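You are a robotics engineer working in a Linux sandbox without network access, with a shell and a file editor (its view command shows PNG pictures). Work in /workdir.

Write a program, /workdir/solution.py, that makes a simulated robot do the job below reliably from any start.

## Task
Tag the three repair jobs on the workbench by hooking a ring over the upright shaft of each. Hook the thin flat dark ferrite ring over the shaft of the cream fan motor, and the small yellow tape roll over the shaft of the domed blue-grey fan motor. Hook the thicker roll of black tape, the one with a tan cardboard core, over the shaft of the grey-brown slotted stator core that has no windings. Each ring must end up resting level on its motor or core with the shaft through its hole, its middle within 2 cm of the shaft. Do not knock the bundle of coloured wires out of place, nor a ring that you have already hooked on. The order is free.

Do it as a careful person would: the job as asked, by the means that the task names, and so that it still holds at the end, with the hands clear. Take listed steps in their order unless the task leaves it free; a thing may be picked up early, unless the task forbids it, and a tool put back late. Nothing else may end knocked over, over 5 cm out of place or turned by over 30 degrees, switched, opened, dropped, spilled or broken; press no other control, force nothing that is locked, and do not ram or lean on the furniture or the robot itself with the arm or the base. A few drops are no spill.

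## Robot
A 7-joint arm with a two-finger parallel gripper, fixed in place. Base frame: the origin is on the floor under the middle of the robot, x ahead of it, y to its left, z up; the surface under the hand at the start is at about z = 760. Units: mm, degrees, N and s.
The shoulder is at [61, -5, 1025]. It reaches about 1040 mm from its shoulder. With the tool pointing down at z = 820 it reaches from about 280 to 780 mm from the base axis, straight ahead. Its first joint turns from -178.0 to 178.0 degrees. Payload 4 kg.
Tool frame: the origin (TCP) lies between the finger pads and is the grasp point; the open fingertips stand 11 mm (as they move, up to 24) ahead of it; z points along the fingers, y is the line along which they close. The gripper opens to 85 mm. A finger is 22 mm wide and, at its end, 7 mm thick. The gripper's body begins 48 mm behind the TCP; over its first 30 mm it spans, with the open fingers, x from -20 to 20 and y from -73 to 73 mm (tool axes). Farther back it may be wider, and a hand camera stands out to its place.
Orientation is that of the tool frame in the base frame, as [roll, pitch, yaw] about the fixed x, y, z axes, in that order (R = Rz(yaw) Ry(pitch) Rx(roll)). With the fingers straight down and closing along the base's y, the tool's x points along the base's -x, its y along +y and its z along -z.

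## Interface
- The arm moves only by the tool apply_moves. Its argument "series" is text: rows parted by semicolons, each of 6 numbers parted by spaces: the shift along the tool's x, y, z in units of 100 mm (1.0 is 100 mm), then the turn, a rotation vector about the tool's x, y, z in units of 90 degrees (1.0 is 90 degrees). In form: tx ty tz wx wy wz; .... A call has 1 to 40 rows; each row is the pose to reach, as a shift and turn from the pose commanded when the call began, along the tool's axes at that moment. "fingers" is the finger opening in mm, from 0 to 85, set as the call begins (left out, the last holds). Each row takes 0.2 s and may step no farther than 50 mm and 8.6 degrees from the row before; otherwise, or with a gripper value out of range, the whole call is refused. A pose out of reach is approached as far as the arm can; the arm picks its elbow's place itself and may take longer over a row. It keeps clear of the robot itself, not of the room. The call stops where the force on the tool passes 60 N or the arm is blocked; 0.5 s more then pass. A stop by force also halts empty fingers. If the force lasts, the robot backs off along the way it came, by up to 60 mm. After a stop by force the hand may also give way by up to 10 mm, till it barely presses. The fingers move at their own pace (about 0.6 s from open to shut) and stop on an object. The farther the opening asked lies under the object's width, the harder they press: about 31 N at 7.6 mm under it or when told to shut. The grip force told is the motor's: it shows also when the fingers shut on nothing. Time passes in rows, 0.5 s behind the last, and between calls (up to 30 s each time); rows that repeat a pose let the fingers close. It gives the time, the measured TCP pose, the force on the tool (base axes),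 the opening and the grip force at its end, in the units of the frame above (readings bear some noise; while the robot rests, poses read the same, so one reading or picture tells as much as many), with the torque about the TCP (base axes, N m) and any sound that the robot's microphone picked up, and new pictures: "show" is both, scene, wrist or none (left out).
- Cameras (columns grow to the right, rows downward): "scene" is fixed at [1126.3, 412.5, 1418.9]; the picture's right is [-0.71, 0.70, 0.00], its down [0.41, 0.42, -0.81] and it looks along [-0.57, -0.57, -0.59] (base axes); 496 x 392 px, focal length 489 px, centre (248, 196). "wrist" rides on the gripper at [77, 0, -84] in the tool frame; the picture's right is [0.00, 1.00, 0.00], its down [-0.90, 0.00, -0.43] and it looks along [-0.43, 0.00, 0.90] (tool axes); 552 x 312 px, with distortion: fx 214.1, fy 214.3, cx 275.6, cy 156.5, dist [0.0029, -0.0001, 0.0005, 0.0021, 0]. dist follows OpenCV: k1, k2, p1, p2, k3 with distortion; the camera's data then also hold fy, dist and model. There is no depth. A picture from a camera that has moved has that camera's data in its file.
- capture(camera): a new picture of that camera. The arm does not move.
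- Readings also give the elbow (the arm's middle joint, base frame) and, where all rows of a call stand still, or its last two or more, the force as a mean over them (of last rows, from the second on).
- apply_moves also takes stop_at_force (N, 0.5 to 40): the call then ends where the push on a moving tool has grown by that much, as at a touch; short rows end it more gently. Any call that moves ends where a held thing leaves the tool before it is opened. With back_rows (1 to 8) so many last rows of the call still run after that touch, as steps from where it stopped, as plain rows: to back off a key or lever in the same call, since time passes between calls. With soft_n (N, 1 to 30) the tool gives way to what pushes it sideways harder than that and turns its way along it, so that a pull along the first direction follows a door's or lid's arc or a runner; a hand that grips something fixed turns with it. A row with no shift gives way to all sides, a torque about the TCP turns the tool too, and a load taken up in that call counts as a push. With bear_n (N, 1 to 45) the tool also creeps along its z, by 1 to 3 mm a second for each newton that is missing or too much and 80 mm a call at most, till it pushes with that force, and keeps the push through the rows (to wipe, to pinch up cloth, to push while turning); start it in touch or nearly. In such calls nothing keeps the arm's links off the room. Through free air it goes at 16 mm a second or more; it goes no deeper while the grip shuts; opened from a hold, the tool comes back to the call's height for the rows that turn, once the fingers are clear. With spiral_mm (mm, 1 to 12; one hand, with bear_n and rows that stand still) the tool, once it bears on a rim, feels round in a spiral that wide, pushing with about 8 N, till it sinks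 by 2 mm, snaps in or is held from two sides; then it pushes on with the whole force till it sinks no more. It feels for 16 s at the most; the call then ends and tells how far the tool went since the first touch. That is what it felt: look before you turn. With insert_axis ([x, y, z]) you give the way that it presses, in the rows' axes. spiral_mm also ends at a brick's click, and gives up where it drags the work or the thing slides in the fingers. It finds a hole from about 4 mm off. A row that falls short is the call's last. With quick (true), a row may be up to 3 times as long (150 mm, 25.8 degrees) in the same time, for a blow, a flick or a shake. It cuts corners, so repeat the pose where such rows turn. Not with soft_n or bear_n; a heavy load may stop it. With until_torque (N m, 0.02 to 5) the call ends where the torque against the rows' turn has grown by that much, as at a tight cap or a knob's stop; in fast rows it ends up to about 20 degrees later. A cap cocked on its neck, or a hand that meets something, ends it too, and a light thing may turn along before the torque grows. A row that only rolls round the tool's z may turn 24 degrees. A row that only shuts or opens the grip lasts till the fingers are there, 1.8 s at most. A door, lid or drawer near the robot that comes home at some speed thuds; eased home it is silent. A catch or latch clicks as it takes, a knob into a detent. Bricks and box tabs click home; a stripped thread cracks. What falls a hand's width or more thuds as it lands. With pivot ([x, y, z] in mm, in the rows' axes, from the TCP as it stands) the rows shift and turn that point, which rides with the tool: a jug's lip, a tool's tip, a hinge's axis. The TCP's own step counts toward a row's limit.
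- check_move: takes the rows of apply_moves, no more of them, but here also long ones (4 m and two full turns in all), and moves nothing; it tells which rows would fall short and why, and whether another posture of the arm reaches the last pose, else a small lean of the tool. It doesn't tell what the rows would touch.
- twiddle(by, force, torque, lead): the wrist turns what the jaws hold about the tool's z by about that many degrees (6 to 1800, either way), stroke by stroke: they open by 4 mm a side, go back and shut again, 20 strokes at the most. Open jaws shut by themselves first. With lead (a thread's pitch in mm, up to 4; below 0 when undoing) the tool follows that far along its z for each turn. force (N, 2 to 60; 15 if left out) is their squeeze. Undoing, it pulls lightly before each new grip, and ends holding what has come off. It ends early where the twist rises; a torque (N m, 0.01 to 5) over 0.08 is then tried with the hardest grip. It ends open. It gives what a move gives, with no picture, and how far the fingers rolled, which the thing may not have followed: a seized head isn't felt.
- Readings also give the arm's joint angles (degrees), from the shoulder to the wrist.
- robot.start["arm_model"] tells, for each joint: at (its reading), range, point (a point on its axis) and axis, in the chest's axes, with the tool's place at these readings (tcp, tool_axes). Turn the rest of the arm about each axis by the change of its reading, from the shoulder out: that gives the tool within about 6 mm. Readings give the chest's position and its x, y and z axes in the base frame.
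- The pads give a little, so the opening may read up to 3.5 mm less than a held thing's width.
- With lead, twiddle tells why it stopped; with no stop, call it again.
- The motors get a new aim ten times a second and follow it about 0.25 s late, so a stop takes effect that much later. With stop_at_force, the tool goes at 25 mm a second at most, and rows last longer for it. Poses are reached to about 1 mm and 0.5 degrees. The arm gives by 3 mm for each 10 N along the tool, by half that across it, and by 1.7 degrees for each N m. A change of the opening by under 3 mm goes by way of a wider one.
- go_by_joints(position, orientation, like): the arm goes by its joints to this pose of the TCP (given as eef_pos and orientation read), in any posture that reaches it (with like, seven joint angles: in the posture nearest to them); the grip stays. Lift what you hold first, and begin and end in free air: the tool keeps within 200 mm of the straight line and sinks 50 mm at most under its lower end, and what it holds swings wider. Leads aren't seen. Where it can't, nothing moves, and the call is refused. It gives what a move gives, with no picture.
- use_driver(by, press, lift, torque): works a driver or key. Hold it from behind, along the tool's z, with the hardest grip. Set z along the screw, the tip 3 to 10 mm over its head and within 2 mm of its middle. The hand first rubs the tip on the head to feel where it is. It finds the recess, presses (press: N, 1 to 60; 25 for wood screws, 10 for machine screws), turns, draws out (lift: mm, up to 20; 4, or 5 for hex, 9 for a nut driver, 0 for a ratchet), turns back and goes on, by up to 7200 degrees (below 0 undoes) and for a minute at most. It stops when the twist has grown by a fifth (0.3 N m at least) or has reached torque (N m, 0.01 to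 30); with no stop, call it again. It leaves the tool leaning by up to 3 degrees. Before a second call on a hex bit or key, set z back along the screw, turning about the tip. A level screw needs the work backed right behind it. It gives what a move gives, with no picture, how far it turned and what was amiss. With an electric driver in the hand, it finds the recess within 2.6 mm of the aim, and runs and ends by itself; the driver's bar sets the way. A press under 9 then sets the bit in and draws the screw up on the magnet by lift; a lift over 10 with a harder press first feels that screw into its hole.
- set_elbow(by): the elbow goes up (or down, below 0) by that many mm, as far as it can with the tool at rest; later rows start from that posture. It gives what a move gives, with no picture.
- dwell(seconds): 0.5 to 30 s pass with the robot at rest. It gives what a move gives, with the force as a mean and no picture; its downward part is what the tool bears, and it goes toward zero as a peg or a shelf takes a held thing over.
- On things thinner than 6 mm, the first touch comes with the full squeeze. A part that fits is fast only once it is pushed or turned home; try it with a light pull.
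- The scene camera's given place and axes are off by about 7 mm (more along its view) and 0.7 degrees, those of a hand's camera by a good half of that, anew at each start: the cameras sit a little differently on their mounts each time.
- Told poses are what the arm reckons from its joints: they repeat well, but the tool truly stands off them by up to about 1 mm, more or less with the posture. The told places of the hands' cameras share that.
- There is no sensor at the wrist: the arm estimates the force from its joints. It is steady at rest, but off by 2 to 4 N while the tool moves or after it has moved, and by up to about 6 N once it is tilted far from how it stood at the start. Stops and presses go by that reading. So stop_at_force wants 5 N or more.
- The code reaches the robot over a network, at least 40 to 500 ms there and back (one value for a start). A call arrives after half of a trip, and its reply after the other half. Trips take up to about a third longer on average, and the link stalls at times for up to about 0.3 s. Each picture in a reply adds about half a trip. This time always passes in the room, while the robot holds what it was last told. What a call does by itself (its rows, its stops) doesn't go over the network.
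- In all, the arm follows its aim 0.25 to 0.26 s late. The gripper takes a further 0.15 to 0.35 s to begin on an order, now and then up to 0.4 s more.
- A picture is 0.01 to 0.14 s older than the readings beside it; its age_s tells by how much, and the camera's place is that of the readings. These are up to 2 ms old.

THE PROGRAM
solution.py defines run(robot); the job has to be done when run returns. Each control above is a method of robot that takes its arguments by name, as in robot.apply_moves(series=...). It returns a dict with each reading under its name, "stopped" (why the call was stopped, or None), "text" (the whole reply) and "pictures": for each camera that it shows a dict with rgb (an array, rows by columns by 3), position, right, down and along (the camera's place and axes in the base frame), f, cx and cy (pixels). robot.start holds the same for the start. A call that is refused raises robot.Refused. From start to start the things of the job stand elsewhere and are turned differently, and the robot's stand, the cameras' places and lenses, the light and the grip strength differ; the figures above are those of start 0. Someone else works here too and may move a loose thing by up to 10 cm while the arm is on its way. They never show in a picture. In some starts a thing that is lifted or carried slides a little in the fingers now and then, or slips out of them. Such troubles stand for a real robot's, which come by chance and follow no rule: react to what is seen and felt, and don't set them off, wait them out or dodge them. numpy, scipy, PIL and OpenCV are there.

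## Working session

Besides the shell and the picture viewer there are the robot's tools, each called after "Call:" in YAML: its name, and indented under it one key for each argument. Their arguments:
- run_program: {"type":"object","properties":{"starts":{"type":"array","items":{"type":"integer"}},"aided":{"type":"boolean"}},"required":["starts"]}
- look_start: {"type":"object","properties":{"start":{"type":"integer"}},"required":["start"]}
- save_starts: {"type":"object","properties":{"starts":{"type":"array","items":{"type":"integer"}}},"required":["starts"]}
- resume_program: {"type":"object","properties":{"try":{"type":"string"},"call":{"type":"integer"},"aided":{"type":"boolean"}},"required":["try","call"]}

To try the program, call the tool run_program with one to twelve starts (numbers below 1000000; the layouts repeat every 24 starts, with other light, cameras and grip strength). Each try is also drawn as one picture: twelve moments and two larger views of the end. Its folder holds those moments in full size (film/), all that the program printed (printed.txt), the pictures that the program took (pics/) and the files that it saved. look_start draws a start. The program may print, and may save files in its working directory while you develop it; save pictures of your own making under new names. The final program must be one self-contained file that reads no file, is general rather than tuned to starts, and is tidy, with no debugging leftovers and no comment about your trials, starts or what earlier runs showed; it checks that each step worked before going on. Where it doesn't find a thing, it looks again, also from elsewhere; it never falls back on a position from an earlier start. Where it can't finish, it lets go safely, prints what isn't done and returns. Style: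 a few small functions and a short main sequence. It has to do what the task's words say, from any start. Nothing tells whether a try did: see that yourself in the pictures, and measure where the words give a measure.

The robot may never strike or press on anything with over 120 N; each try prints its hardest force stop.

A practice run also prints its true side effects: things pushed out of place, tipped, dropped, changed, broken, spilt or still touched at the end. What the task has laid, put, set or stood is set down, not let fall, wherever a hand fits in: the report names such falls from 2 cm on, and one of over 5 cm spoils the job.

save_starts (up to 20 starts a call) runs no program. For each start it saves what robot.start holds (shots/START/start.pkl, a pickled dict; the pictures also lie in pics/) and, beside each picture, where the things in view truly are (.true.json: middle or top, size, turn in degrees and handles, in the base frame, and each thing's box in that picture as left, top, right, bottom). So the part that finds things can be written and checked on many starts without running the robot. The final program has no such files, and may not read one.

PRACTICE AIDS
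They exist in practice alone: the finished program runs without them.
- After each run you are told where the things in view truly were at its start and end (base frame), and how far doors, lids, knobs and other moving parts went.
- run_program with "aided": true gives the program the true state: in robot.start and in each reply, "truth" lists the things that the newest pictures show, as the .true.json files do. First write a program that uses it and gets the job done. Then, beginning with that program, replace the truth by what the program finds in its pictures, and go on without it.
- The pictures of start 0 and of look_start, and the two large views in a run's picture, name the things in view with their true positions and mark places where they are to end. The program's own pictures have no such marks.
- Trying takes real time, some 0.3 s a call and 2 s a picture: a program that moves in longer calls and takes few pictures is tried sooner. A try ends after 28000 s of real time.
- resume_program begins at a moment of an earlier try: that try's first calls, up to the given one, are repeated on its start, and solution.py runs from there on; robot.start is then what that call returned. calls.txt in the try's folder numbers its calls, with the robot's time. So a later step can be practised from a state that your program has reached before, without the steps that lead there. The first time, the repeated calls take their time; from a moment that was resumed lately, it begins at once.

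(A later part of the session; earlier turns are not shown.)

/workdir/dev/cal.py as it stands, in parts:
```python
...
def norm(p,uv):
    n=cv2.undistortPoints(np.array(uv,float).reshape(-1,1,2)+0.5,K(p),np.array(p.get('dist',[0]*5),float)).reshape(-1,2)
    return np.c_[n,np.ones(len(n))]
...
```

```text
ferrite ring [ 307.2 -692.4  935.1] [-179.8, -25.0, -73.4] F [0.5, 1.7, 0.4] w 85.3 0.0 None q [-62.6, 46.9, 16.0, 61.9, -14.7, 47.7, 5.4]
ferrite ring [ 240.6 -713.1  934.7] [179.9, -24.9, -72.9] F [-0.3, 0.6, 1.2] w 85.3 0.2 None q [-70.2, 46.9, 13.7, 61.7, -16.0, 48.1, 12.7]
ferrite ring [ 279.8 -652.9  935.5] [179.9, -24.9, -72.9] F [0.9, 2.6, 1.3] w 85.3 0.0 None q [-62.9, 40.6, 15.3, 74.4, -14.4, 41.6, 8.2]
ferrite ring [ 239.5 -640.1  934.5] [179.9, -24.9, -72.9] F [1.7, 1.8, 0.8] w 85.3 0.2 None q [-66.8, 37.5, 13.7, 80.3, -15.2, 38.8, 12.9]
yellow tape roll [ 224.2 -803.   935.5] [-179.8, -25.3, -78.6] F [0.8, 2.5, 1.4] w 85.3 0.1 None q [-74.9, 62.4, 16.6, 28.8, -16.9, 64.6, 4.8]
yellow tape roll [ 257.9 -795.9  935.5] [-179.9, -24.9, -78.5] F [-0.3, 1.1, 1.8] w 85.3 0.1 None q [-72.2, 63.3, 17.4, 26.8, -16.2, 66.1, 1.6]
yellow tape roll [ 190.3 -809.4  934.8] [-179.9, -24.9, -78.5] F [0.3, 2.0, 0.7] w 85.3 0.1 None q [-78.2, 63.1, 15.7, 27.1, -17.2, 66.0, 7.5]
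yellow tape roll [ 235.1 -757.9  934. ] [179.7, -25.3, -78.5] F [0.1, 1.2, 0.7] w 85.3 0.2 None q [-70.6, 53.5, 16.6, 48.6, -15.6, 54.1, 5.5]
yellow tape roll [ 196.9 -740.7  936. ] [-179.8, -24.8, -78.6] F [1.0, 2.0, 0.6] w 85.3 0.1 None q [-73.7, 49.6, 15.0, 56.0, -16.2, 51.1, 10.0]

start 23: the program ran to its end; ended at 41 s after 18 calls; force stops 0; side effects: none; picture: runs/007_start23/film.png
truly, at the start (base frame, mm): ferrite ring middle [755.0, 341.0, 767.0], turned 90.0 degrees; cream fan motor middle [778.0, 53.0, 809.0], turned 90.0 degrees; yellow tape roll middle [860.0, 286.0, 788.0], turned 90.0 degrees; grey fan motor middle [752.0, 219.0, 809.0], turned 90.0 degrees; insulating tape middle [595.0, 205.0, 773.0], turned 45.0 degrees; bare stator core middle [590.0, 400.0, 830.0], turned 90.0 degrees; lead wire bundle middle [798.0, 138.0, 816.0], turned 18.0 degrees; wooden stator holder middle [590.0, 400.0, 788.0], turned 90.0 degrees; blue screw tray middle [505.0, 585.0, 771.0], turned 90.0 degrees
truly, at the end (base frame, mm): ferrite ring middle [755.0, 341.0, 767.0], turned 90.0 degrees; cream fan motor middle [778.0, 53.0, 809.0], turned 90.0 degrees; yellow tape roll middle [860.0, 286.0, 788.0], turned 90.0 degrees; grey fan motor middle [752.0, 219.0, 809.0], turned 90.0 degrees; insulating tape middle [595.0, 205.0, 773.0], turned 45.0 degrees; bare stator core middle [590.0, 400.0, 830.0], turned 90.0 degrees; lead wire bundle middle [798.0, 138.0, 816.0], turned 18.0 degrees; grey motor shaft middle [760.0, 204.0, 870.0], turned to 0.1 degrees (shut 0.0, open 360.0); cream motor shaft middle [778.0, 53.0, 868.0], turned to -0.0 degrees (shut 0.0, open 360.0); insulating film offcut middle [830.0, 189.0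, 760.0], turned 90.0 degrees; grey oilstone middle [852.0, 272.0, 766.0], turned 175.0 degrees; steel punch middle [856.0, 242.0, 765.0], turned 168.0 degrees; green long-nose pliers middle [862.0, 305.0, 767.0], turned 169.0 degrees; paper scrap middle [869.0, 215.0, 760.0], turned 40.0 degrees; cardboard sheet middle [661.0, 123.0, 762.0], turned 90.0 degrees; green long-nose pliers handle middle [864.0, 318.0, 765.0], turned to -0.0 degrees (shut 2.0, open -22.0)
truly, parts that move: grey motor shaft turns from 0 (shut) to 360 (open) degrees: 0.1 at the start, 0.1 to 0.1 on the way, 0.1 at the end; cream motor shaft turns from 0 (shut) to 360 (open) degrees: -0 at the start, -0 to -0 on the way, -0 at the end; green long-nose pliers handle turns from 2 (shut) to -22 (open) degrees: -0 at the start, -0 to -0 on the way, -0 at the end; paper press lever turns from 0 (shut) to 31 (open) degrees: -0 at the start, -0 to -0 on the way, -0 at the end
home [ 589.2  183.1 1059.8] [179.9, -24.8, 19.1] F [-1.7, 0.1, -0.3] w 85.1 0.2 None q [2.5, 19.4, -23.0, 87.4, 11.9, 50.3, -9.3]
survey [ 669.   211.3 1050.2] [-179.9, -25.2, 19.0] F [-1.9, -1.3, -1.1] w 85.1 0.2 None q [7.1, 30.8, -20.8, 71.8, 14.8, 54.4, -9.8]
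survey [ 632.3  315.  1020.2] [-179.9, -25.1, -5.7] F [-0.9, -0.7, -0.2] w 85.1 0.1 None q [33.0, 35.5, -6.4, 67.1, 23.8, 60.6, -52.0]
survey [ 507.4  218.4 1020.2] [179.7, -47.9, 34.1] F [-2.2, -1.3, 0.7] w 85.1 0.1 None q [-27.7, 11.4, -53.5, 126.1, 17.8, -0.2, -5.1]
survey [ 547.2  105.2 1020. ] [-179.5, -47.7, 4.0] F [-2.5, -0.8, -0.7] w 85.1 0.1 None q [72.8, 8.3, 61.6, 128.7, -9.9, 0.0, -0.5]
survey [ 704.4  106.5 1020.2] [179.9, -25.2, 44.0] F [-1.7, -0.1, -0.5] w 85.1 0.0 None q [2.4, 35.1, 1.8, 67.5, -20.6, 59.9, 50.5]
survey [706.  223.8 999.5] [179.7, -5.0, 19.1] F [-0.6, 0.2, 0.4] w 85.1 0.1 None q [22.3, 55.0, 14.2, 27.7, -11.7, 93.0, 3.4]
survey [ 744.3  237.  1000.3] [-179.9, -24.6, 19.2] F [-2.2, -0.9, -0.8] w 85.1 0.0 None q [29.9, 43.6, 25.1, 57.6, -22.5, 57.8, 12.3]
ferrite ring [724.2 325.5 934.5] [180.0, -25.3, 25.9] F [-2.0, -0.9, -1.2] w 85.1 0.1 None q [35.8, 47.9, 21.8, 61.3, -22.2, 48.8, 12.7]
ferrite ring [690.2 348.3 935.2] [180.0, -24.9, 26.4] F [-1.3, 0.0, -0.9] w 85.1 0.0 None q [40.1, 45.3, 22.3, 66.4, -21.1, 46.6, 10.2]
ferrite ring [721.  285.3 935.5] [180.0, -24.9, 26.0] F [-1.2, -0.3, -1.0] w 85.1 0.1 None q [32.2, 45.0, 19.7, 66.4, -22.1, 46.7, 16.8]
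ferrite ring [656.1 315.2 934.4] [180.0, -25.1, 26.0] F [-1.8, -0.6, -1.1] w 85.1 0.0 None q [40.7, 39.3, 22.4, 78.6, -21.7, 40.4, 13.4]
ferrite ring [649.7 272.3 935.3] [180.0, -25.1, 26.0] F [-1.4, -0.1, -0.1] w 85.1 0.1 None q [36.6, 36.0, 20.5, 84.3, -22.1, 37.9, 18.3]
yellow tape roll [827.4 274.5 934.6] [179.9, -25.0, 19.8] F [-2.4, -0.8, -0.8] w 85.1 0.0 None q [24.8, 61.9, 22.5, 30.8, -22.5, 64.5, 6.9]
yellow tape roll [795.9 300.6 935.2] [179.9, -25.0, 19.8] F [-0.9, -1.4, -0.4] w 85.1 0.0 None q [30.1, 57.5, 24.5, 41.0, -23.1, 59.5, 6.3]
yellow tape roll [820.  235.1 934.6] [179.9, -25.0, 19.8] F [-1.6, -0.9, -1.2] w 85.1 0.1 None q [23.4, 57.5, 22.3, 40.7, -23.9, 59.7, 12.4]
yellow tape roll [759.  270.8 935.5] [-179.9, -25.1, 19.7] F [-0.9, -1.8, -0.5] w 85.1 0.0 None q [30.9, 49.5, 22.5, 57.9, -22.3, 50.7, 10.7]
yellow tape roll [746.8 229.7 934.8] [-179.8, -25.1, 19.7] F [-0.8, 0.3, -0.5] w 85.1 0.2 None q [28.8, 45.9, 22.7, 65.6, -24.5, 47.3, 16.6]
```

```bash
cd /workdir; cat > dev/vis.py <<'E'
import itertools
from dataclasses import dataclass

import cv2
import numpy as np
from scipy import ndimage
from scipy.optimize import least_squares, minimize
from scipy.spatial.transform import Rotation

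BENCH = 760.0
UP = np.array([0.0, 0.0, 1.0])
CAMERA = np.array([77.0, 0.0, -84.0])
CAMERA_AXES = Rotation.from_euler("YZ", [-25.5, 90], degrees=True).as_matrix()


def tip_length(opening):
    """How far the fingertips stand ahead of the TCP: they advance as they shut."""
    return np.sqrt(57.15 ** 2 - (opening / 2 - 5) ** 2) - 32.1


def finger_sections(opening):
    """Cross sections (z, half width in x, inner y, outer y) of one finger, from its tip back."""
    tip, y = tip_length(opening), opening / 2
    return np.array([(tip, 11, y, y + 7), (tip - 5, 11, y, y + 7), (tip - 7, 11, y, y + 14),
                     (tip - 34, 11, y, y + 25), (tip - 38, 19, y, y + 27),
                     (tip - 47, 19, y - 6, y + 31), (-85, 19, 5, 68)])


class View:
    """One picture, and the geometry that ties its pixels to the base frame."""

    def __init__(self, picture, opening=None, mount=np.zeros(6)):
        self.picture, self.opening = picture, opening
        self.told = np.column_stack([picture["right"], picture["down"], picture["along"]])
        self.focal = np.array([picture["f"], picture.get("fy", picture["f"])])
        self.centre = np.array([picture["cx"], picture["cy"]]) - 0.5
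        self.dist = np.array(picture.get("dist", np.zeros(5)), float)
        self.correct(mount)
        self.tone = cv2.GaussianBlur(np.log(picture["rgb"].astype(np.float32) + 20), (0, 0), 0.7)
        if opening is not None:
            self.tone[self.fingers()] = np.nan

    def correct(self, mount):
        """Applies the camera's shift (mm) and turn (degrees) on its mount."""
        self.origin = self.picture["position"] + self.told @ mount[:3]
        self.axes = self.told @ Rotation.from_rotvec(mount[3:], degrees=True).as_matrix()

    def bend(self, x, y):
        k1, k2, p1, p2, _ = self.dist
        r2 = x * x + y * y
        radial = k1 * r2 + k2 * r2 * r2
        return (x * radial + 2 * p1 * x * y + p2 * (r2 + 2 * x * x),
                y * radial + 2 * p2 * x * y + p1 * (r2 + 2 * y * y))

    def pixels(self, points):
        local = (points - self.origin) @ self.axes
        flat = local[..., :2] / np.maximum(local[..., 2:], 1)
        return (flat + np.stack(self.bend(flat[..., 0], flat[..., 1]), -1)) * self.focal + self.centre

    def rays(self, pixels):
        flat = (pixels - self.centre) / self.focal
        flat = flat - np.stack(self.bend(flat[..., 0], flat[..., 1]), -1)
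        return flat @ self.axes[:, :2].T + self.axes[:, 2]

    def sample(self, points, image=None):
        """The image at a two-dimensional array of points; NaN where they are out of sight."""
        return cv2.remap(self.tone if image is None else image, self.pixels(points).astype(np.float32),
                         None, cv2.INTER_LINEAR, borderValue=(np.nan,) * 4)

    def fingers(self):
        """The pixels that the hand hides."""
        mask = np.zeros(self.tone.shape[:2], np.uint8)
        sections = finger_sections(self.opening)
        for side, pair in itertools.product((-1, 1), zip(sections, sections[1:])):
            corners = np.array([(x, side * y, z) for z, half, *ys in pair for x in (-half, half) for y in ys])
            outline = self.pixels(self.origin + (corners - CAMERA) @ CAMERA_AXES @ self.told.T
                                  + self.picture["position"] - self.origin)
            cv2.fillConvexPoly(mask, cv2.convexHull(outline.round().astype(np.int32)), 1)
        return cv2.dilate(mask, np.ones((5, 5))) > 0


def calibrate(views):
    """The hand camera's error on its mount, from features that several views share."""
    sift, features, pairs = cv2.SIFT_create(contrastThreshold=0.02, enable_precise_upscale=True), [], []
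    for view in views:
        grey = cv2.cvtColor(view.picture["rgb"], cv2.COLOR_RGB2GRAY)
        keys, codes = sift.detectAndCompute(grey, np.isfinite(view.tone[..., 0]).astype(np.uint8))
        features.append((view, np.array([key.pt for key in keys]), codes))
    for (a, at_a, codes_a), (b, at_b, codes_b) in itertools.combinations(features, 2):
        links = np.array([(best.queryIdx, best.trainIdx) for best, other in
                          cv2.BFMatcher().knnMatch(codes_a, codes_b, k=2) if best.distance < 0.7 * other.distance])
        if len(links) > 8 and np.linalg.norm(a.origin - b.origin) > 25:
            pairs.append((a, b, at_a[links[:, 0]], at_b[links[:, 1]]))

    def misses(mount):
        for view in views:
            view.correct(mount)
        out = [mount[:3] / 8, mount[3:] / 0.8]
        for a, b, at_a, at_b in pairs:
            normal, ray = np.cross(b.origin - a.origin, a.rays(at_a)), b.rays(at_b)
            out.append(b.focal[0] * (normal * ray).sum(1) / np.linalg.norm(normal @ b.axes[:, :2], axis=1))
        return np.concatenate(out)

    mount = least_squares(misses, np.zeros(6), loss="cauchy", f_scale=0.5).x
    misses(mount)
    return mount
E
cat > dev/data.py <<'E'
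import pickle,json,glob,numpy as np
def truth(s):
    t={}
    for k in (s%24,s%24+24):
      for f in glob.glob(f'/workdir/shots/{k}/pics/*.true.json'):
        for x in json.load(open(f))['things']: t[x['name']]=x
    return t
def log(run): return pickle.load(open(f'/workdir/runs/{run}/log.pkl','rb'))
S7=[1,2,3,4,5,13,14,23]
E
cat > dev/t1.py <<'E'
import sys,time; sys.path.insert(0,'dev')
from vis import *; from data import *
print(CAMERA_AXES.round(2).T)
for s in S7:
    L=log(f'007_start{s}'); V=[View(l['pictures']['wrist'],l['gripper_width']) for l in L]
    t=time.time(); m=calibrate(V[:7]); t=time.time()-t
    print(s,m.round(2),calibrate(V).round(2),calibrate([V[i] for i in (0,1,4,5,6)]).round(2),round(t,1))
    T=truth(s); out=[]
    for n,r,z in (('cream fan motor',35,840),('grey fan motor',74,817),('bare stator core',25,848),('ferrite ring',22,771),('insulating tape',25,782),('insulating tape',17.7,782),('yellow tape roll',19,803)):
        th=np.linspace(0,6.28,60); c=T[n]['centre']
        P=np.stack([c[0]+r*np.cos(th),c[1]+r*np.sin(th),0*th+z],-1)[None]
        v=np.nanmedian(np.concatenate([x.sample(P)[0] for x in V[:7]]),0)
        out.append('%4.2f %5.2f %5.2f'%(v.mean()-np.nanmean(V[0].tone),v[0]-v[1],v[1]-v[2]))
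    print('   ',' | '.join(out), np.nanmean(V[0].tone,(0,1)).round(2))
L=log('005_start0'); ims=[]
for i in (0,17,26,35):
    v=View(L[i]['pictures']['wrist'],L[i]['gripper_width']); im=(255*(v.picture['rgb'][:,:,::-1]/255)**.6).astype('u1'); m=np.isnan(v.tone[...,0]); im[m&~ndimage.binary_erosion(m)]=(0,255,0); ims.append(im[150:])
cv2.imwrite('v/a.png',np.vstack([np.hstack(ims[:2]),np.hstack(ims[2:])]))
E
python3 dev/t1.py
```

```text
[[ 0.    1.    0.  ]
 [-0.9   0.   -0.43]
 [-0.43  0.    0.9 ]]
1 [ 2.41  0.19 -2.5   0.04 -0.13  0.04] [ 2.72 -0.43 -2.05 -0.01 -0.15 -0.01] [ 2.29  0.1  -2.44  0.02 -0.13  0.07] 0.7
    0.44  0.08  0.23 | 0.11 -0.08  0.02 | -0.13  0.13  0.12 | -0.28 -0.00  0.02 | -0.09  0.01  0.02 | 0.16  0.09  0.17 | 0.11  0.16  0.34 [5.13 4.95 4.76]
2 [-0.25 -0.11  9.26  0.05 -0.2  -0.12] [ 0.04 -0.71 10.28  0.07 -0.22 -0.21] [-0.56 -0.48 10.37  0.09 -0.14 -0.15] 0.7
    0.46  0.06  0.21 | 0.12 -0.10 -0.00 | -0.09  0.10  0.11 | -0.28 -0.02  0.00 | -0.31 -0.01  0.01 | 0.13  0.07  0.14 | -0.02  0.15  0.27 [4.97 4.82 4.66]
3 [-1.41 -0.7   1.46  0.    0.46  0.14] [-1.26 -0.71  0.99  0.08  0.4   0.16] [-1.93 -0.71  1.7   0.04  0.41  0.31] 0.6
    0.49  0.12  0.24 | 0.16 -0.06  0.02 | -0.08  0.13  0.13 | -0.24  0.01  0.03 | -0.23  0.02  0.03 | 0.12  0.10  0.17 | 0.04  0.17  0.31 [5.04 4.85 4.66]
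4 [-0.51  2.52 -9.08 -0.05  0.4  -0.89] [-0.52  2.25 -9.37 -0.12  0.39 -0.84] [-0.29  2.61 -9.08 -0.03  0.41 -0.94] 0.9
    0.45  0.06  0.23 | 0.12 -0.10  0.02 | -0.10  0.10  0.13 | -0.27 -0.03  0.02 | -0.18 -0.02  0.03 | 0.13  0.06  0.16 | 0.12  0.13  0.31 [5.1  4.95 4.76]
5 [ 1.12  3.68 -3.01 -0.11  0.07 -0.15] [ 0.4   4.75 -3.66 -0.06  0.06  0.02] [ 1.85  4.09 -3.33 -0.08 -0.11 -0.1 ] 0.9
    0.50  0.09  0.22 | 0.19 -0.07  0.02 | -0.01  0.13  0.12 | -0.19  0.01  0.03 | -0.26  0.03  0.03 | 0.08  0.08  0.13 | -0.07  0.19  0.33 [4.96 4.78 4.59]
13 [ 1.53 -4.52 -6.53  0.07 -0.13 -0.01] [ 1.48 -4.56 -6.79  0.05 -0.1  -0.06] [ 1.88 -4.65 -6.49  0.08 -0.22  0.03] 0.7
    0.50  0.13  0.23 | 0.20 -0.05  0.02 | -0.03  0.15  0.13 | -0.20  0.02  0.02 | -0.12  0.04  0.03 | 0.10  0.11  0.17 | 0.18  0.18  0.31 [5.01 4.81 4.62]
14 [-0.14  5.26  1.13  0.07 -0.08 -0.6 ] [-0.44  5.17  0.93 -0.02 -0.05 -0.56] [ 0.25  5.37  1.03  0.08 -0.11 -0.65] 0.5
    0.51  0.11  0.22 | 0.17 -0.06  0.01 | -0.01  0.14  0.13 | -0.22  0.00  0.02 | -0.16  0.01  0.02 | 0.11  0.11  0.17 | 0.16  0.17  0.32 [5.06 4.87 4.69]
23 [-0.51  0.77 13.73 -0.17 -0.12  0.03] [-1.83  0.43 12.69 -0.28  0.02  0.19] [-0.56  1.15 12.86 -0.17 -0.12  0.07] 0.7
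    0.45  0.12  0.24 | 0.16 -0.06  0.03 | -0.02  0.14  0.14 | -0.23  0.01  0.03 | -0.15  0.01  0.03 | 0.11  0.10  0.17 | 0.08  0.17  0.32 [5.05 4.87 4.67]
```

View /workdir/v/a.png

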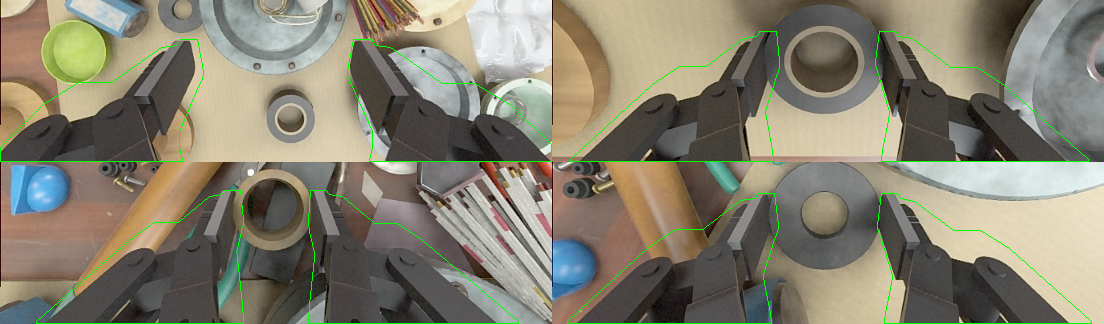

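```bash
cd /workdir; python3 - <<'E'
s=open('dev/vis.py').read()
s=s.replace('''            outline = self.pixels(self.origin + (corners - CAMERA) @ CAMERA_AXES @ self.told.T
                                  + self.picture["position"] - self.origin)
''','''            outline = self.pixels(self.picture["position"] + (corners - CAMERA) @ CAMERA_AXES @ self.told.T)
''')
s=s.replace('''            self.tone[self.fingers()] = np.nan
''','''            self.tone[self.fingers()] = np.nan
        self.tone -= np.nanmean(self.tone)
''')
s+='''

@dataclass(frozen=True)
class Shape:
    """A round thing: its sharp circles and its bands of colour, both measured from its top face."""
    name: str
    height: float
    circles: tuple
    bands: tuple

    @property
    def radius(self):
        return self.circles[0][0]


DARK, TAN = (-0.3, 0.01, 0.02), (0.1, 0.10, 0.17)
FERRITE = Shape("ferrite ring", 8, ((31.5, 0), (13.25, 0)), ((22, DARK),))
YELLOW = Shape("yellow tape roll", 30, ((21.5, 0), (16.25, 0)), ((19, (0.1, 0.16, 0.32)),))
BLACK = Shape("black tape roll", 19, ((31, 0), (19.3, 0), (16.3, 0)), ((25, DARK), (17.8, TAN)))
CREAM = Shape("cream fan motor", 53, ((78, 0), (47, 22)), ((70, (0.45, 0.10, 0.23)), (45, (0.45, 0.10, 0.23))))
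GREY = Shape("grey fan motor", 53, ((83, 0), (66, 3), (51, 19)), ((74, (0.1, -0.07, 0.02)), (45, (0.1, -0.07, 0.02))))
STATOR = Shape("stator core", 85, ((50, 0), (44.5, 0), (33.5, 0)), ((25, (-0.1, 0.13, 0.13)), (47, (-0.1, 0.13, 0.13))))


def likeness(views, shape, centre, slope=(0, 0), cells=0, cell=1.0):
    """How well the shape fits at each node of a square grid, `cells` to each side of the centre."""
    axes = Rotation.from_rotvec([*slope, 0], degrees=True).as_matrix().T
    rim = int(shape.radius / cell) + 4
    steps = np.arange(-cells - rim, cells + rim + 1) * cell
    plane = centre + steps[None, :, None] * axes[0] + steps[:, None, None] * axes[1]
    x, y = np.meshgrid(*[np.arange(-rim, rim + 1) * cell] * 2)
    distance, turn = np.hypot(x, y), 2 * np.arctan2(y, x)

    def around(image, radius, weight=1):
        band = np.exp(-0.5 * ((distance - radius) / (0.7 * cell)) ** 2)
        kernel = (band * weight / band.sum()).astype(np.float32)
        return cv2.matchTemplate(image.astype(np.float32), kernel, cv2.TM_CCORR)

    def mean(images):
        images = np.array(images)
        return np.nansum(images, 0) / np.maximum(np.isfinite(images).sum(0), len(images) / 2)

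    def grain(image):
        dy, dx = np.gradient(image, axis=(0, 1))
        return ((dx + 1j * dy) ** 2).sum(-1) / ((dx * dx + dy * dy).sum(-1) + 0.008)

    def match(image, colour):
        red, green, blue = np.moveaxis(image, -1, 0)
        return np.exp(-0.5 * (((green - colour[0]) / 0.5) ** 2 + ((red - green - colour[1]) / 0.09) ** 2
                              + ((green - blue - colour[2]) / 0.11) ** 2))

    flats = {up: [view.sample(plane + up * axes[2]) for view in views] for _, up in shape.circles}
    grains = {up: mean([grain(flat) for flat in flats[up]]) for up in flats}
    edges = np.mean([around(grains[up].real, r, np.cos(turn)) + around(grains[up].imag, r, np.sin(turn))
                     for r, up in shape.circles], 0)
    colours = np.mean([around(mean([match(flat, colour) for flat in flats[0]]), r) for r, colour in shape.bands], 0)
    return edges * colours, plane[rim:-rim, rim:-rim], edges, colours


def search(views, shape, near, span, tops, slopes=((0, 0),), cell=2.0):
    best = (-1, None)
    for top, slope in itertools.product(tops, slopes):
        score, nodes, e, c = likeness(views, shape, np.array([*near[:2], top]), slope, int(span / cell), cell)
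        node = np.unravel_index(score.argmax(), score.shape)
        if score[node] > best[0]:
            s2 = score.copy(); s2[np.linalg.norm(nodes - nodes[node], axis=-1) < 25] = 0
            best = (score[node], np.r_[nodes[node], slope], e[node], c[node], s2.max())
    return best


def refine(views, shape, pose, free=5, cell=0.8):
    def cost(step):
        trial = pose + np.r_[step, np.zeros(5 - free)]
        return -likeness(views, shape, trial[:3], trial[3:], 0, cell)[0].item()
    simplex = np.vstack([np.zeros(free), np.diag([1, 1, 3, 4, 4][:free])])
    fit = minimize(cost, np.zeros(free), method="Nelder-Mead", options=dict(initial_simplex=simplex, xatol=0.15, fatol=1))
    return -fit.fun, pose + np.r_[fit.x, np.zeros(5 - free)], fit.nfev
'''
open('dev/vis.py','w').write(s)
E
cat > dev/t2.py <<'E'
import sys,time; sys.path.insert(0,'dev')
from vis import *; from data import *
np.set_printoptions(suppress=True,precision=2,linewidth=200)
SH={'cream fan motor':CREAM,'grey fan motor':GREY,'bare stator core':STATOR,'ferrite ring':FERRITE,'insulating tape':BLACK,'yellow tape roll':YELLOW}
res={n:[] for n in SH}
for s in S7:
    L=log(f'007_start{s}'); V=[View(l['pictures']['wrist'],l['gripper_width']) for l in L]
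    m=calibrate(V[:7]); V=[View(l['pictures']['wrist'],l['gripper_width'],m) for l in L]
    T=truth(s)
    for n,sh in SH.items():
        c=np.array(T[n]['centre']); t=time.time()
        b=search(V[:7],sh,T['grey fan motor']['centre'],380,[763+sh.height+d for d in ((0,9) if sh is YELLOW else (0,))]); t1=time.time()-t
        ring=sh.radius<40
        W={FERRITE:V[7:12],YELLOW:V[12:]}.get(sh,V[:7])
        t=time.time(); r=refine(W,sh,b[1],5 if ring else 3,0.8 if ring else 1.2)
        res[n].append(f'{s:3d} sc {b[0]:.2f} e {b[2]:.2f} c {b[3]:.2f} 2nd {b[4]:.2f} | {r[0]:.2f} {r[1]-np.r_[c[:2],0,0,0]} n{r[2]} t {t1:.1f} {time.time()-t:.1f}')
for n in res: print(n); print('\n'.join(res[n]))
E
python3 dev/t2.py
```

```text
cream fan motor
  1 sc 0.30 e 0.46 c 0.65 2nd 0.11 | 0.29 [  0.61   0.23 816.83   0.     0.  ] n27 t 0.8 1.5
  2 sc 0.30 e 0.47 c 0.64 2nd 0.09 | 0.29 [ -1.55  -0.72 815.13   0.     0.  ] n36 t 0.6 1.9
  3 sc 0.29 e 0.45 c 0.64 2nd 0.15 | 0.30 [ -0.79   0.18 813.46   0.     0.  ] n52 t 0.5 2.4
  4 sc 0.29 e 0.45 c 0.65 2nd 0.17 | 0.27 [  0.27   1.37 816.15   0.     0.  ] n45 t 0.6 2.7
  5 sc 0.31 e 0.47 c 0.66 2nd 0.17 | 0.29 [ -1.88  -0.48 815.29   0.     0.  ] n35 t 0.7 1.9
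 13 sc 0.29 e 0.45 c 0.64 2nd 0.18 | 0.28 [ -0.79   0.2  815.49   0.     0.  ] n41 t 0.6 2.3
 14 sc 0.29 e 0.46 c 0.63 2nd 0.14 | 0.29 [ -0.36  -0.17 815.53   0.     0.  ] n35 t 0.7 1.9
 23 sc 0.28 e 0.43 c 0.66 2nd 0.12 | 0.26 [ -0.63   1.4  814.57   0.     0.  ] n34 t 0.6 2.0
grey fan motor
  1 sc 0.52 e 0.65 c 0.80 2nd 0.16 | 0.52 [  0.91  -0.02 815.59   0.     0.  ] n28 t 0.9 2.2
  2 sc 0.49 e 0.63 c 0.78 2nd 0.17 | 0.49 [ -1.21  -0.72 814.03   0.     0.  ] n34 t 0.8 2.8
  3 sc 0.48 e 0.61 c 0.79 2nd 0.13 | 0.50 [ -1.     0.3  812.87   0.     0.  ] n37 t 0.9 3.3
  4 sc 0.50 e 0.63 c 0.79 2nd 0.17 | 0.47 [  0.33   0.7  814.72   0.     0.  ] n38 t 0.9 3.2
  5 sc 0.50 e 0.62 c 0.80 2nd 0.13 | 0.49 [ -2.08  -1.48 814.     0.     0.  ] n36 t 1.0 3.2
 13 sc 0.49 e 0.63 c 0.77 2nd 0.13 | 0.47 [ -0.71  -0.12 814.66   0.     0.  ] n41 t 1.1 2.9
 14 sc 0.50 e 0.64 c 0.79 2nd 0.14 | 0.50 [ -0.28  -0.18 815.35   0.     0.  ] n38 t 0.8 3.3
 23 sc 0.48 e 0.60 c 0.80 2nd 0.13 | 0.46 [ -1.01   0.77 814.13   0.     0.  ] n34 t 1.0 3.3
bare stator core
  1 sc 0.11 e 0.31 c 0.34 2nd 0.10 | 0.10 [229.91 171.36 845.57   0.     0.  ] n57 t 0.5 1.3
  2 sc 0.10 e 0.14 c 0.77 2nd 0.08 | 0.13 [ -0.99  -0.6  847.03   0.     0.  ] n40 t 0.6 1.0
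  3 sc 0.17 e 0.36 c 0.48 2nd 0.13 | 0.18 [229.66 172.37 840.78   0.     0.  ] n66 t 0.6 2.6
  4 sc 0.13 e 0.40 c 0.34 2nd 0.10 | 0.12 [231.96 174.83 847.1    0.     0.  ] n51 t 0.6 1.6
  5 sc 0.17 e 0.38 c 0.46 2nd 0.15 | 0.16 [227.28 168.32 843.69   0.     0.  ] n53 t 0.6 1.7
 13 sc 0.25 e 0.43 c 0.58 2nd 0.14 | 0.22 [228.17 169.78 845.73   0.     0.  ] n45 t 0.4 0.9
 14 sc 0.18 e 0.37 c 0.49 2nd 0.12 | 0.17 [ 171.6  -230.95  844.15    0.      0.  ] n54 t 0.5 1.7
 23 sc 0.16 e 0.18 c 0.89 2nd 0.15 | 0.18 [ -1.63  -0.77 848.48   0.     0.  ] n26 t 0.6 0.8
ferrite ring
  1 sc 0.61 e 0.64 c 0.95 2nd 0.32 | 0.50 [  0.47  -0.28 772.84  -2.38  -1.25] n112 t 0.3 1.1
  2 sc 0.52 e 0.61 c 0.86 2nd 0.39 | 0.43 [ -1.84  -1.36 770.55  -1.89  -3.07] n143 t 0.3 1.9
  3 sc 0.59 e 0.63 c 0.94 2nd 0.32 | 0.52 [ -1.41  -0.49 770.31  -1.6   -3.12] n118 t 0.4 2.2
  4 sc 0.53 e 0.62 c 0.85 2nd 0.30 | 0.36 [  0.01   0.29 766.53   4.74  -3.89] n118 t 0.4 1.7
  5 sc 0.59 e 0.64 c 0.93 2nd 0.34 | 0.48 [ -2.25  -2.3  768.09   2.67  -4.24] n103 t 0.3 1.1
 13 sc 0.60 e 0.63 c 0.94 2nd 0.31 | 0.43 [ -0.8   -0.91 766.35   4.34  -3.57] n102 t 0.3 1.1
 14 sc 0.61 e 0.64 c 0.95 2nd 0.34 | 0.52 [  0.1    0.   772.31   0.67   1.07] n95 t 0.4 1.5
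 23 sc 0.54 e 0.59 c 0.93 2nd 0.31 | 0.42 [ -1.14  -0.12 765.09   5.75  -4.33] n91 t 0.5 1.5
insulating tape
  1 sc 0.63 e 0.75 c 0.84 2nd 0.17 | 0.60 [  1.31   0.18 782.79  -1.33   2.7 ] n99 t 0.5 2.0
  2 sc 0.70 e 0.80 c 0.87 2nd 0.13 | 0.61 [ -1.15  -0.29 780.43   2.31  -0.59] n85 t 0.5 2.2
  3 sc 0.68 e 0.78 c 0.87 2nd 0.19 | 0.61 [ -0.78   0.06 780.96   0.58   1.59] n66 t 0.7 1.5
  4 sc 0.53 e 0.68 c 0.78 2nd 0.12 | 0.43 [  1.23   0.66 780.69   0.49  -1.71] n88 t 0.5 2.3
  5 sc 0.72 e 0.79 c 0.90 2nd 0.16 | 0.64 [ -1.43  -2.47 782.21   1.76   1.66] n90 t 0.4 1.9
 13 sc 0.68 e 0.79 c 0.86 2nd 0.16 | 0.57 [ -0.1    0.09 781.04   1.01  -0.61] n76 t 0.4 1.5
 14 sc 0.63 e 0.76 c 0.84 2nd 0.17 | 0.60 [ -0.1   -0.22 782.03   1.19  -0.45] n84 t 0.6 2.2
 23 sc 0.67 e 0.76 c 0.89 2nd 0.20 | 0.53 [ -0.39   0.48 779.53   1.52  -1.18] n83 t 0.5 2.2
yellow tape roll
  1 sc 0.61 e 0.81 c 0.76 2nd 0.09 | 0.73 [  0.66  -0.4  803.25   1.45  -0.2 ] n123 t 0.6 0.7
  2 sc 0.63 e 0.83 c 0.76 2nd 0.06 | 0.68 [ -1.47  -1.24 801.27   1.76  -1.24] n84 t 0.6 0.5
  3 sc 0.60 e 0.81 c 0.74 2nd 0.10 | 0.76 [ -1.15  -0.03 800.55   2.17   0.22] n97 t 0.8 0.8
  4 sc 0.65 e 0.82 c 0.78 2nd 0.12 | 0.69 [  0.01   0.2  801.56   3.65  -0.19] n89 t 0.7 0.7
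  5 sc 0.61 e 0.79 c 0.77 2nd 0.11 | 0.75 [ -2.19  -2.17 800.64   2.64  -0.45] n106 t 0.7 0.9
 13 sc 0.65 e 0.81 c 0.80 2nd 0.11 | 0.75 [ -1.02  -0.65 802.38   2.72  -0.34] n98 t 0.8 0.8
 14 sc 0.59 e 0.80 c 0.73 2nd 0.09 | 0.77 [ -0.97   0.06 803.03   0.5   -2.72] n78 t 0.8 0.6
 23 sc 0.64 e 0.79 c 0.81 2nd 0.12 | 0.76 [ -1.43  -0.03 802.55   1.83   0.41] n84 t 0.9 0.8/workdir/dev/vis.py:151: RuntimeWarning: invalid value encountered in divide
  return ((dx + 1j * dy) ** 2).sum(-1) / ((dx * dx + dy * dy).sum(-1) + 0.008)
```

```bash
cd /workdir; python3 - <<'E'
s=open('dev/vis.py').read()
s=s[:s.index('@dataclass(frozen=True)')]
s=s.replace('''    def sample(self, points, image=None):
        """The image at a two-dimensional array of points; NaN where they are out of sight."""
        return cv2.remap(self.tone if image is None else image, self.pixels(points).astype(np.float32),
                         None, cv2.INTER_LINEAR, borderValue=(np.nan,) * 4)
''','''    def read(self, pixels, image=None):
        """The image at a grid of pixels; NaN where they are out of sight."""
        return cv2.remap(self.tone if image is None else image, pixels.astype(np.float32), None,
                         cv2.INTER_LINEAR, borderValue=(np.nan,) * 4)
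''')
s+='''@dataclass(frozen=True)
class Shape:
    """A round thing. Circles are (radius, rise over the top face, depth of the dark wall under it:
    positive if it faces out, negative if in); bands are (radius, colour) on the top face."""
    name: str
    height: float
    circles: tuple
    bands: tuple
    slots: int = 0

    @property
    def radius(self):
        return self.circles[0][0]


DARK, TAN, OCHRE = (-0.3, 0.01, 0.02), (0.1, 0.10, 0.17), (0.1, 0.16, 0.32)
IVORY, SLATE, BROWN = (0.45, 0.10, 0.23), (0.1, -0.07, 0.02), (-0.1, 0.13, 0.13)
FERRITE = Shape("ferrite ring", 8, ((31.5, 0, 8), (13.25, 0, -8)), ((22, DARK),))
YELLOW = Shape("yellow tape roll", 30, ((21.5, 0, 0), (16.25, 0, 0)), ((19, OCHRE),))
BLACK = Shape("black tape roll", 19, ((31, 0, 19), (19.3, 0, 0), (16.3, 0, 0)), ((25, DARK), (17.8, TAN)))
CREAM = Shape("cream fan motor", 53, ((78, 0, 0), (47, 22, 0)), ((70, IVORY), (45, IVORY)))
GREY = Shape("grey fan motor", 53, ((83, 0, 0), (66, 3, 0), (51, 19, 0)), ((74, SLATE), (45, SLATE)))
STATOR = Shape("stator core", 85, ((50, 0, 0), (33.5, 0, 0)), ((25, BROWN), (47, BROWN)), slots=14)


def plane_axes(slope):
    return Rotation.from_rotvec([*slope, 0], degrees=True).as_matrix().T


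def likeness(views, shape, centre, slope, span, cell=2.0):
    """How well the shape fits at each node of a square grid around the centre, and the nodes."""
    axes = plane_axes(slope)
    rim = int(shape.radius / cell) + 4
    steps = np.arange(-int(span / cell) - rim, int(span / cell) + rim + 1) * cell
    plane = centre + steps[None, :, None] * axes[0] + steps[:, None, None] * axes[1]
    x, y = np.meshgrid(*[np.arange(-rim, rim + 1) * cell] * 2)

    def around(image, radius, waves=0):
        band = np.exp(-0.5 * ((np.hypot(x, y) - radius) / (0.7 * cell)) ** 2)
        kernel = band / band.sum() * np.exp(1j * waves * np.arctan2(y, x))
        return signal.correlate(image, kernel, "valid", "fft")

    def mean(images):
        return np.nansum(images, 0) / np.maximum(np.isfinite(images).sum(0), len(images) / 2)

    def grain(image):
        dy, dx = np.gradient(image, axis=(0, 1))
        return ((dx + 1j * dy) ** 2).sum(-1) * (1 / ((dx * dx + dy * dy).sum(-1) + 0.008))

    def match(image, colour):
        red, green, blue = np.moveaxis(image, -1, 0)
        return np.exp(-0.5 * (((green - colour[0]) / 0.5) ** 2 + ((red - green - colour[1]) / 0.09) ** 2
                              + ((green - blue - colour[2]) / 0.11) ** 2))

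    flats = {rise: [view.read(view.pixels(plane + rise * axes[2])) for view in views]
             for rise in {circle[1] for circle in shape.circles}}
    grains = {rise: mean([grain(flat) for flat in flats[rise]]) for rise in flats}
    edges = [around(grains[rise], radius, 2).real for radius, rise, _ in shape.circles]
    if shape.slots:
        edges = [4 * abs(around(mean([flat[..., 1] for flat in flats[0]]), 0.78 * shape.radius, shape.slots))]
    colours = [around(mean([match(flat, colour) for flat in flats[0]]), radius).real for radius, colour in shape.bands]
    return np.sqrt(np.prod(np.maximum(edges, 0), 0) ** (2 / len(edges))) * np.mean(colours, 0), plane[rim:-rim, rim:-rim]


def search(views, shape, near, span, tops, slopes=((0, 0),), cell=2.0):
    best = (-1, None)
    for top, slope in itertools.product(tops, slopes):
        score, nodes = likeness(views, shape, np.array([*near[:2], top]), slope, span, cell)
        node = np.unravel_index(score.argmax(), score.shape)
        if score[node] > best[0]:
            s2 = score.copy(); s2[np.linalg.norm(nodes - nodes[node], axis=-1) < 25] = 0
            best = (score[node], np.r_[nodes[node], slope], s2.max())
    return best


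def outline(view, shape, pose):
    """Pixels along the shape's edges as this view would see them, and the edges' normals."""
    axes, turn = plane_axes(pose[3:]), np.linspace(0, 2 * np.pi, 48, endpoint=False)[:, None]
    outward, along = np.cos(turn) * axes[0] + np.sin(turn) * axes[1], np.cos(turn) * axes[1] - np.sin(turn) * axes[0]
    points = []
    for radius, rise, wall in shape.circles:
        rim = pose[:3] + radius * outward + rise * axes[2]
        wall_shows = wall * ((view.origin - rim) * outward).sum(1, keepdims=True) > 0
        points.append(rim - abs(wall) * wall_shows * axes[2])
    pixels = view.pixels(np.array(points))
    normals = (view.pixels(points + along) - pixels)[..., ::-1] * [1, -1]
    return pixels.reshape(-1, 2), (normals / np.linalg.norm(normals, axis=-1, keepdims=True)).reshape(-1, 2)


def refine(views, shape, pose, stiffness):
    """Fits the pose (x, y, z, two slopes) to the pictures' edges; also gives the share that agree."""
    start, steps = pose, np.arange(-6, 6.01, 0.2)
    for window in (2.5, 1.5, 1.0):
        edges = []
        for view in views:
            pixels, normals = outline(view, shape, pose)
            profile = view.read(pixels[:, None] + steps[:, None] * normals[:, None])
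            strength = np.linalg.norm(ndimage.gaussian_filter1d(profile, 2, axis=1, order=1), axis=2) * 5
            seen = np.isfinite(strength[:, len(steps) // 2])
            strength = np.nan_to_num(strength)
            peaks = strength * (strength == ndimage.maximum_filter1d(strength, 5, axis=1))
            best = (peaks * np.exp(-0.5 * (steps / window) ** 2)).argmax(1)
            weight = np.minimum(peaks[np.arange(len(best)), best] / 0.12, 1)
            edges.append((view, (pixels + steps[best, None] * normals), normals, weight, seen))

        def misses(trial):
            return np.concatenate([((outline(view, shape, trial)[0] - at) * normals).sum(1)[seen]
                                   for view, at, normals, _, seen in edges])

        weights = np.concatenate([weight[seen] for *_, weight, seen in edges])
        pose = least_squares(lambda trial: np.r_[weights * np.arcsinh(misses(trial) / 0.4), stiffness * (trial - start)],
                             pose, loss="soft_l1", xtol=1e-5, ftol=1e-3).x
    return np.mean((abs(misses(pose)) < 1) * weights), pose
'''
s=s.replace('from scipy import ndimage','from scipy import ndimage, signal')
open('dev/vis.py','w').write(s)
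t=open('dev/t2.py').read()
t=t.replace("r=refine(W,sh,b[1],5 if ring else 3,0.8 if ring else 1.2)","r=refine(W,sh,b[1],np.array([.01,.01,.01,.1,.1] if ring else [.01,.01,.01,50,50]))").replace("e {b[2]:.2f} c {b[3]:.2f} 2nd {b[4]:.2f}","2nd {b[2]:.2f}").replace(" n{r[2]}","")
open('dev/t2.py','w').write(t)
E
python3 dev/t2.py
```

```text
cream fan motor
  1 sc 0.29 2nd 0.08 | 0.74 [  0.87  -0.02 816.13  -0.01  -0.  ] t 0.9 0.1
  2 sc 0.29 2nd 0.08 | 0.72 [ -1.46  -0.72 814.93  -0.01  -0.01] t 0.8 0.1
  3 sc 0.28 2nd 0.11 | 0.74 [ -0.79   0.56 813.69  -0.01  -0.  ] t 0.8 0.1
  4 sc 0.28 2nd 0.13 | 0.66 [  0.43   1.37 815.78  -0.01  -0.01] t 0.7 0.1
  5 sc 0.30 2nd 0.12 | 0.72 [ -1.91  -0.61 815.15   0.01   0.  ] t 0.8 0.1
 13 sc 0.28 2nd 0.14 | 0.70 [ -0.78   0.49 815.76  -0.    -0.01] t 0.7 0.1
 14 sc 0.28 2nd 0.11 | 0.75 [ -0.11  -0.15 815.7   -0.    -0.  ] t 0.8 0.1
 23 sc 0.27 2nd 0.08 | 0.66 [ -0.64   1.54 814.87  -0.01  -0.01] t 0.8 0.1
grey fan motor
  1 sc 0.52 2nd 0.16 | 0.86 [  0.81  -0.04 815.93  -0.    -0.  ] t 1.1 0.1
  2 sc 0.49 2nd 0.16 | 0.84 [ -1.29  -0.72 814.3   -0.    -0.01] t 1.0 0.1
  3 sc 0.48 2nd 0.13 | 0.82 [ -1.09   0.41 813.26  -0.    -0.  ] t 1.2 0.1
  4 sc 0.50 2nd 0.17 | 0.81 [  0.25   0.64 814.82   0.    -0.  ] t 1.2 0.1
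  5 sc 0.49 2nd 0.13 | 0.80 [ -2.13  -1.52 814.35  -0.     0.  ] t 1.1 0.2
 13 sc 0.49 2nd 0.13 | 0.82 [ -0.79  -0.08 814.78   0.    -0.  ] t 1.0 0.1
 14 sc 0.50 2nd 0.14 | 0.83 [ -0.25  -0.07 815.83  -0.01  -0.  ] t 1.1 0.1
 23 sc 0.48 2nd 0.13 | 0.78 [ -1.08   0.71 814.31   0.01  -0.01] t 1.1 0.2
bare stator core
  1 sc 0.68 2nd 0.11 | 0.73 [  0.68   0.16 847.7    0.    -0.  ] t 0.3 0.1
  2 sc 0.60 2nd 0.10 | 0.67 [ -1.22  -0.02 846.06   0.     0.  ] t 0.3 0.1
  3 sc 0.89 2nd 0.13 | 0.72 [ -1.23  -0.09 846.15   0.    -0.  ] t 0.3 0.1
  4 sc 0.48 2nd 0.09 | 0.65 [  0.02   0.03 847.51   0.     0.  ] t 0.4 0.1
  5 sc 0.87 2nd 0.13 | 0.68 [ -2.37  -2.53 847.41   0.     0.  ] t 0.4 0.1
 13 sc 0.77 2nd 0.11 | 0.67 [ -0.74  -0.52 847.63   0.    -0.  ] t 0.3 0.1
 14 sc 0.91 2nd 0.12 | 0.72 [ -0.41   0.02 848.51  -0.    -0.  ] t 0.3 0.1
 23 sc 0.82 2nd 0.11 | 0.59 [ -1.41  -1.25 848.58   0.    -0.  ] t 0.4 0.1
ferrite ring
  1 sc 0.61 2nd 0.32 | 0.97 [  0.74  -0.45 772.36  -1.06   0.89] t 0.3 0.1
  2 sc 0.52 2nd 0.39 | 0.95 [ -1.54  -1.42 771.    -1.41   0.58] t 0.4 0.1
  3 sc 0.59 2nd 0.32 | 0.98 [ -0.91  -0.57 769.71  -0.17   0.83] t 0.3 0.1
  4 sc 0.53 2nd 0.29 | 0.92 [  0.29   0.33 770.09  -0.99   0.46] t 0.3 0.1
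  5 sc 0.59 2nd 0.34 | 0.95 [ -1.88  -2.37 770.01  -0.23   0.63] t 0.3 0.1
 13 sc 0.60 2nd 0.30 | 0.94 [ -0.58  -0.91 770.35  -0.84   0.7 ] t 0.3 0.1
 14 sc 0.61 2nd 0.34 | 0.97 [  0.07  -0.09 771.69   0.54  -0.06] t 0.2 0.1
 23 sc 0.54 2nd 0.30 | 0.89 [ -0.92  -0.09 769.09   0.31  -0.65] t 0.3 0.1
insulating tape
  1 sc 0.63 2nd 0.13 | 0.84 [  1.49   0.24 782.13  -1.06   2.01] t 0.3 0.2
  2 sc 0.70 2nd 0.11 | 0.84 [ -0.92  -0.39 780.73   0.84   1.53] t 0.4 0.2
  3 sc 0.68 2nd 0.12 | 0.84 [ -0.38   0.12 780.41   0.24   1.96] t 0.4 0.1
  4 sc 0.53 2nd 0.11 | 0.72 [  0.72   0.43 780.82   0.24  -1.33] t 0.4 0.1
  5 sc 0.72 2nd 0.13 | 0.87 [ -1.39  -2.35 781.26   1.45   1.05] t 0.4 0.2
 13 sc 0.68 2nd 0.13 | 0.80 [ -0.26  -0.1  781.17   0.03   0.18] t 0.3 0.1
 14 sc 0.63 2nd 0.13 | 0.84 [  0.02  -1.12 782.88   3.53   1.21] t 0.4 0.2
 23 sc 0.67 2nd 0.13 | 0.71 [ -0.26   0.32 780.09   0.8   -0.65] t 0.4 0.2
yellow tape roll
  1 sc 0.61 2nd 0.09 | 0.97 [  0.6   -0.27 803.96   1.49  -1.58] t 0.6 0.1
  2 sc 0.63 2nd 0.06 | 0.99 [ -1.53  -1.21 802.56   1.54  -1.05] t 0.6 0.1
  3 sc 0.60 2nd 0.10 | 0.99 [ -1.2    0.1  801.14   2.2   -1.31] t 0.6 0.1
  4 sc 0.65 2nd 0.12 | 0.98 [ -0.     0.41 802.54   2.89  -0.65] t 0.5 0.1
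  5 sc 0.61 2nd 0.11 | 0.99 [ -2.14  -2.09 801.52   3.08  -0.62] t 0.6 0.1
 13 sc 0.65 2nd 0.11 | 0.98 [ -0.85  -0.49 802.56   3.21  -0.3 ] t 0.4 0.1
 14 sc 0.59 2nd 0.09 | 1.00 [ -0.87   0.15 803.8   -0.98  -2.37] t 0.5 0.1
 23 sc 0.64 2nd 0.12 | 0.97 [ -1.44   0.09 802.78   3.73  -1.22] t 0.4 0.1
```

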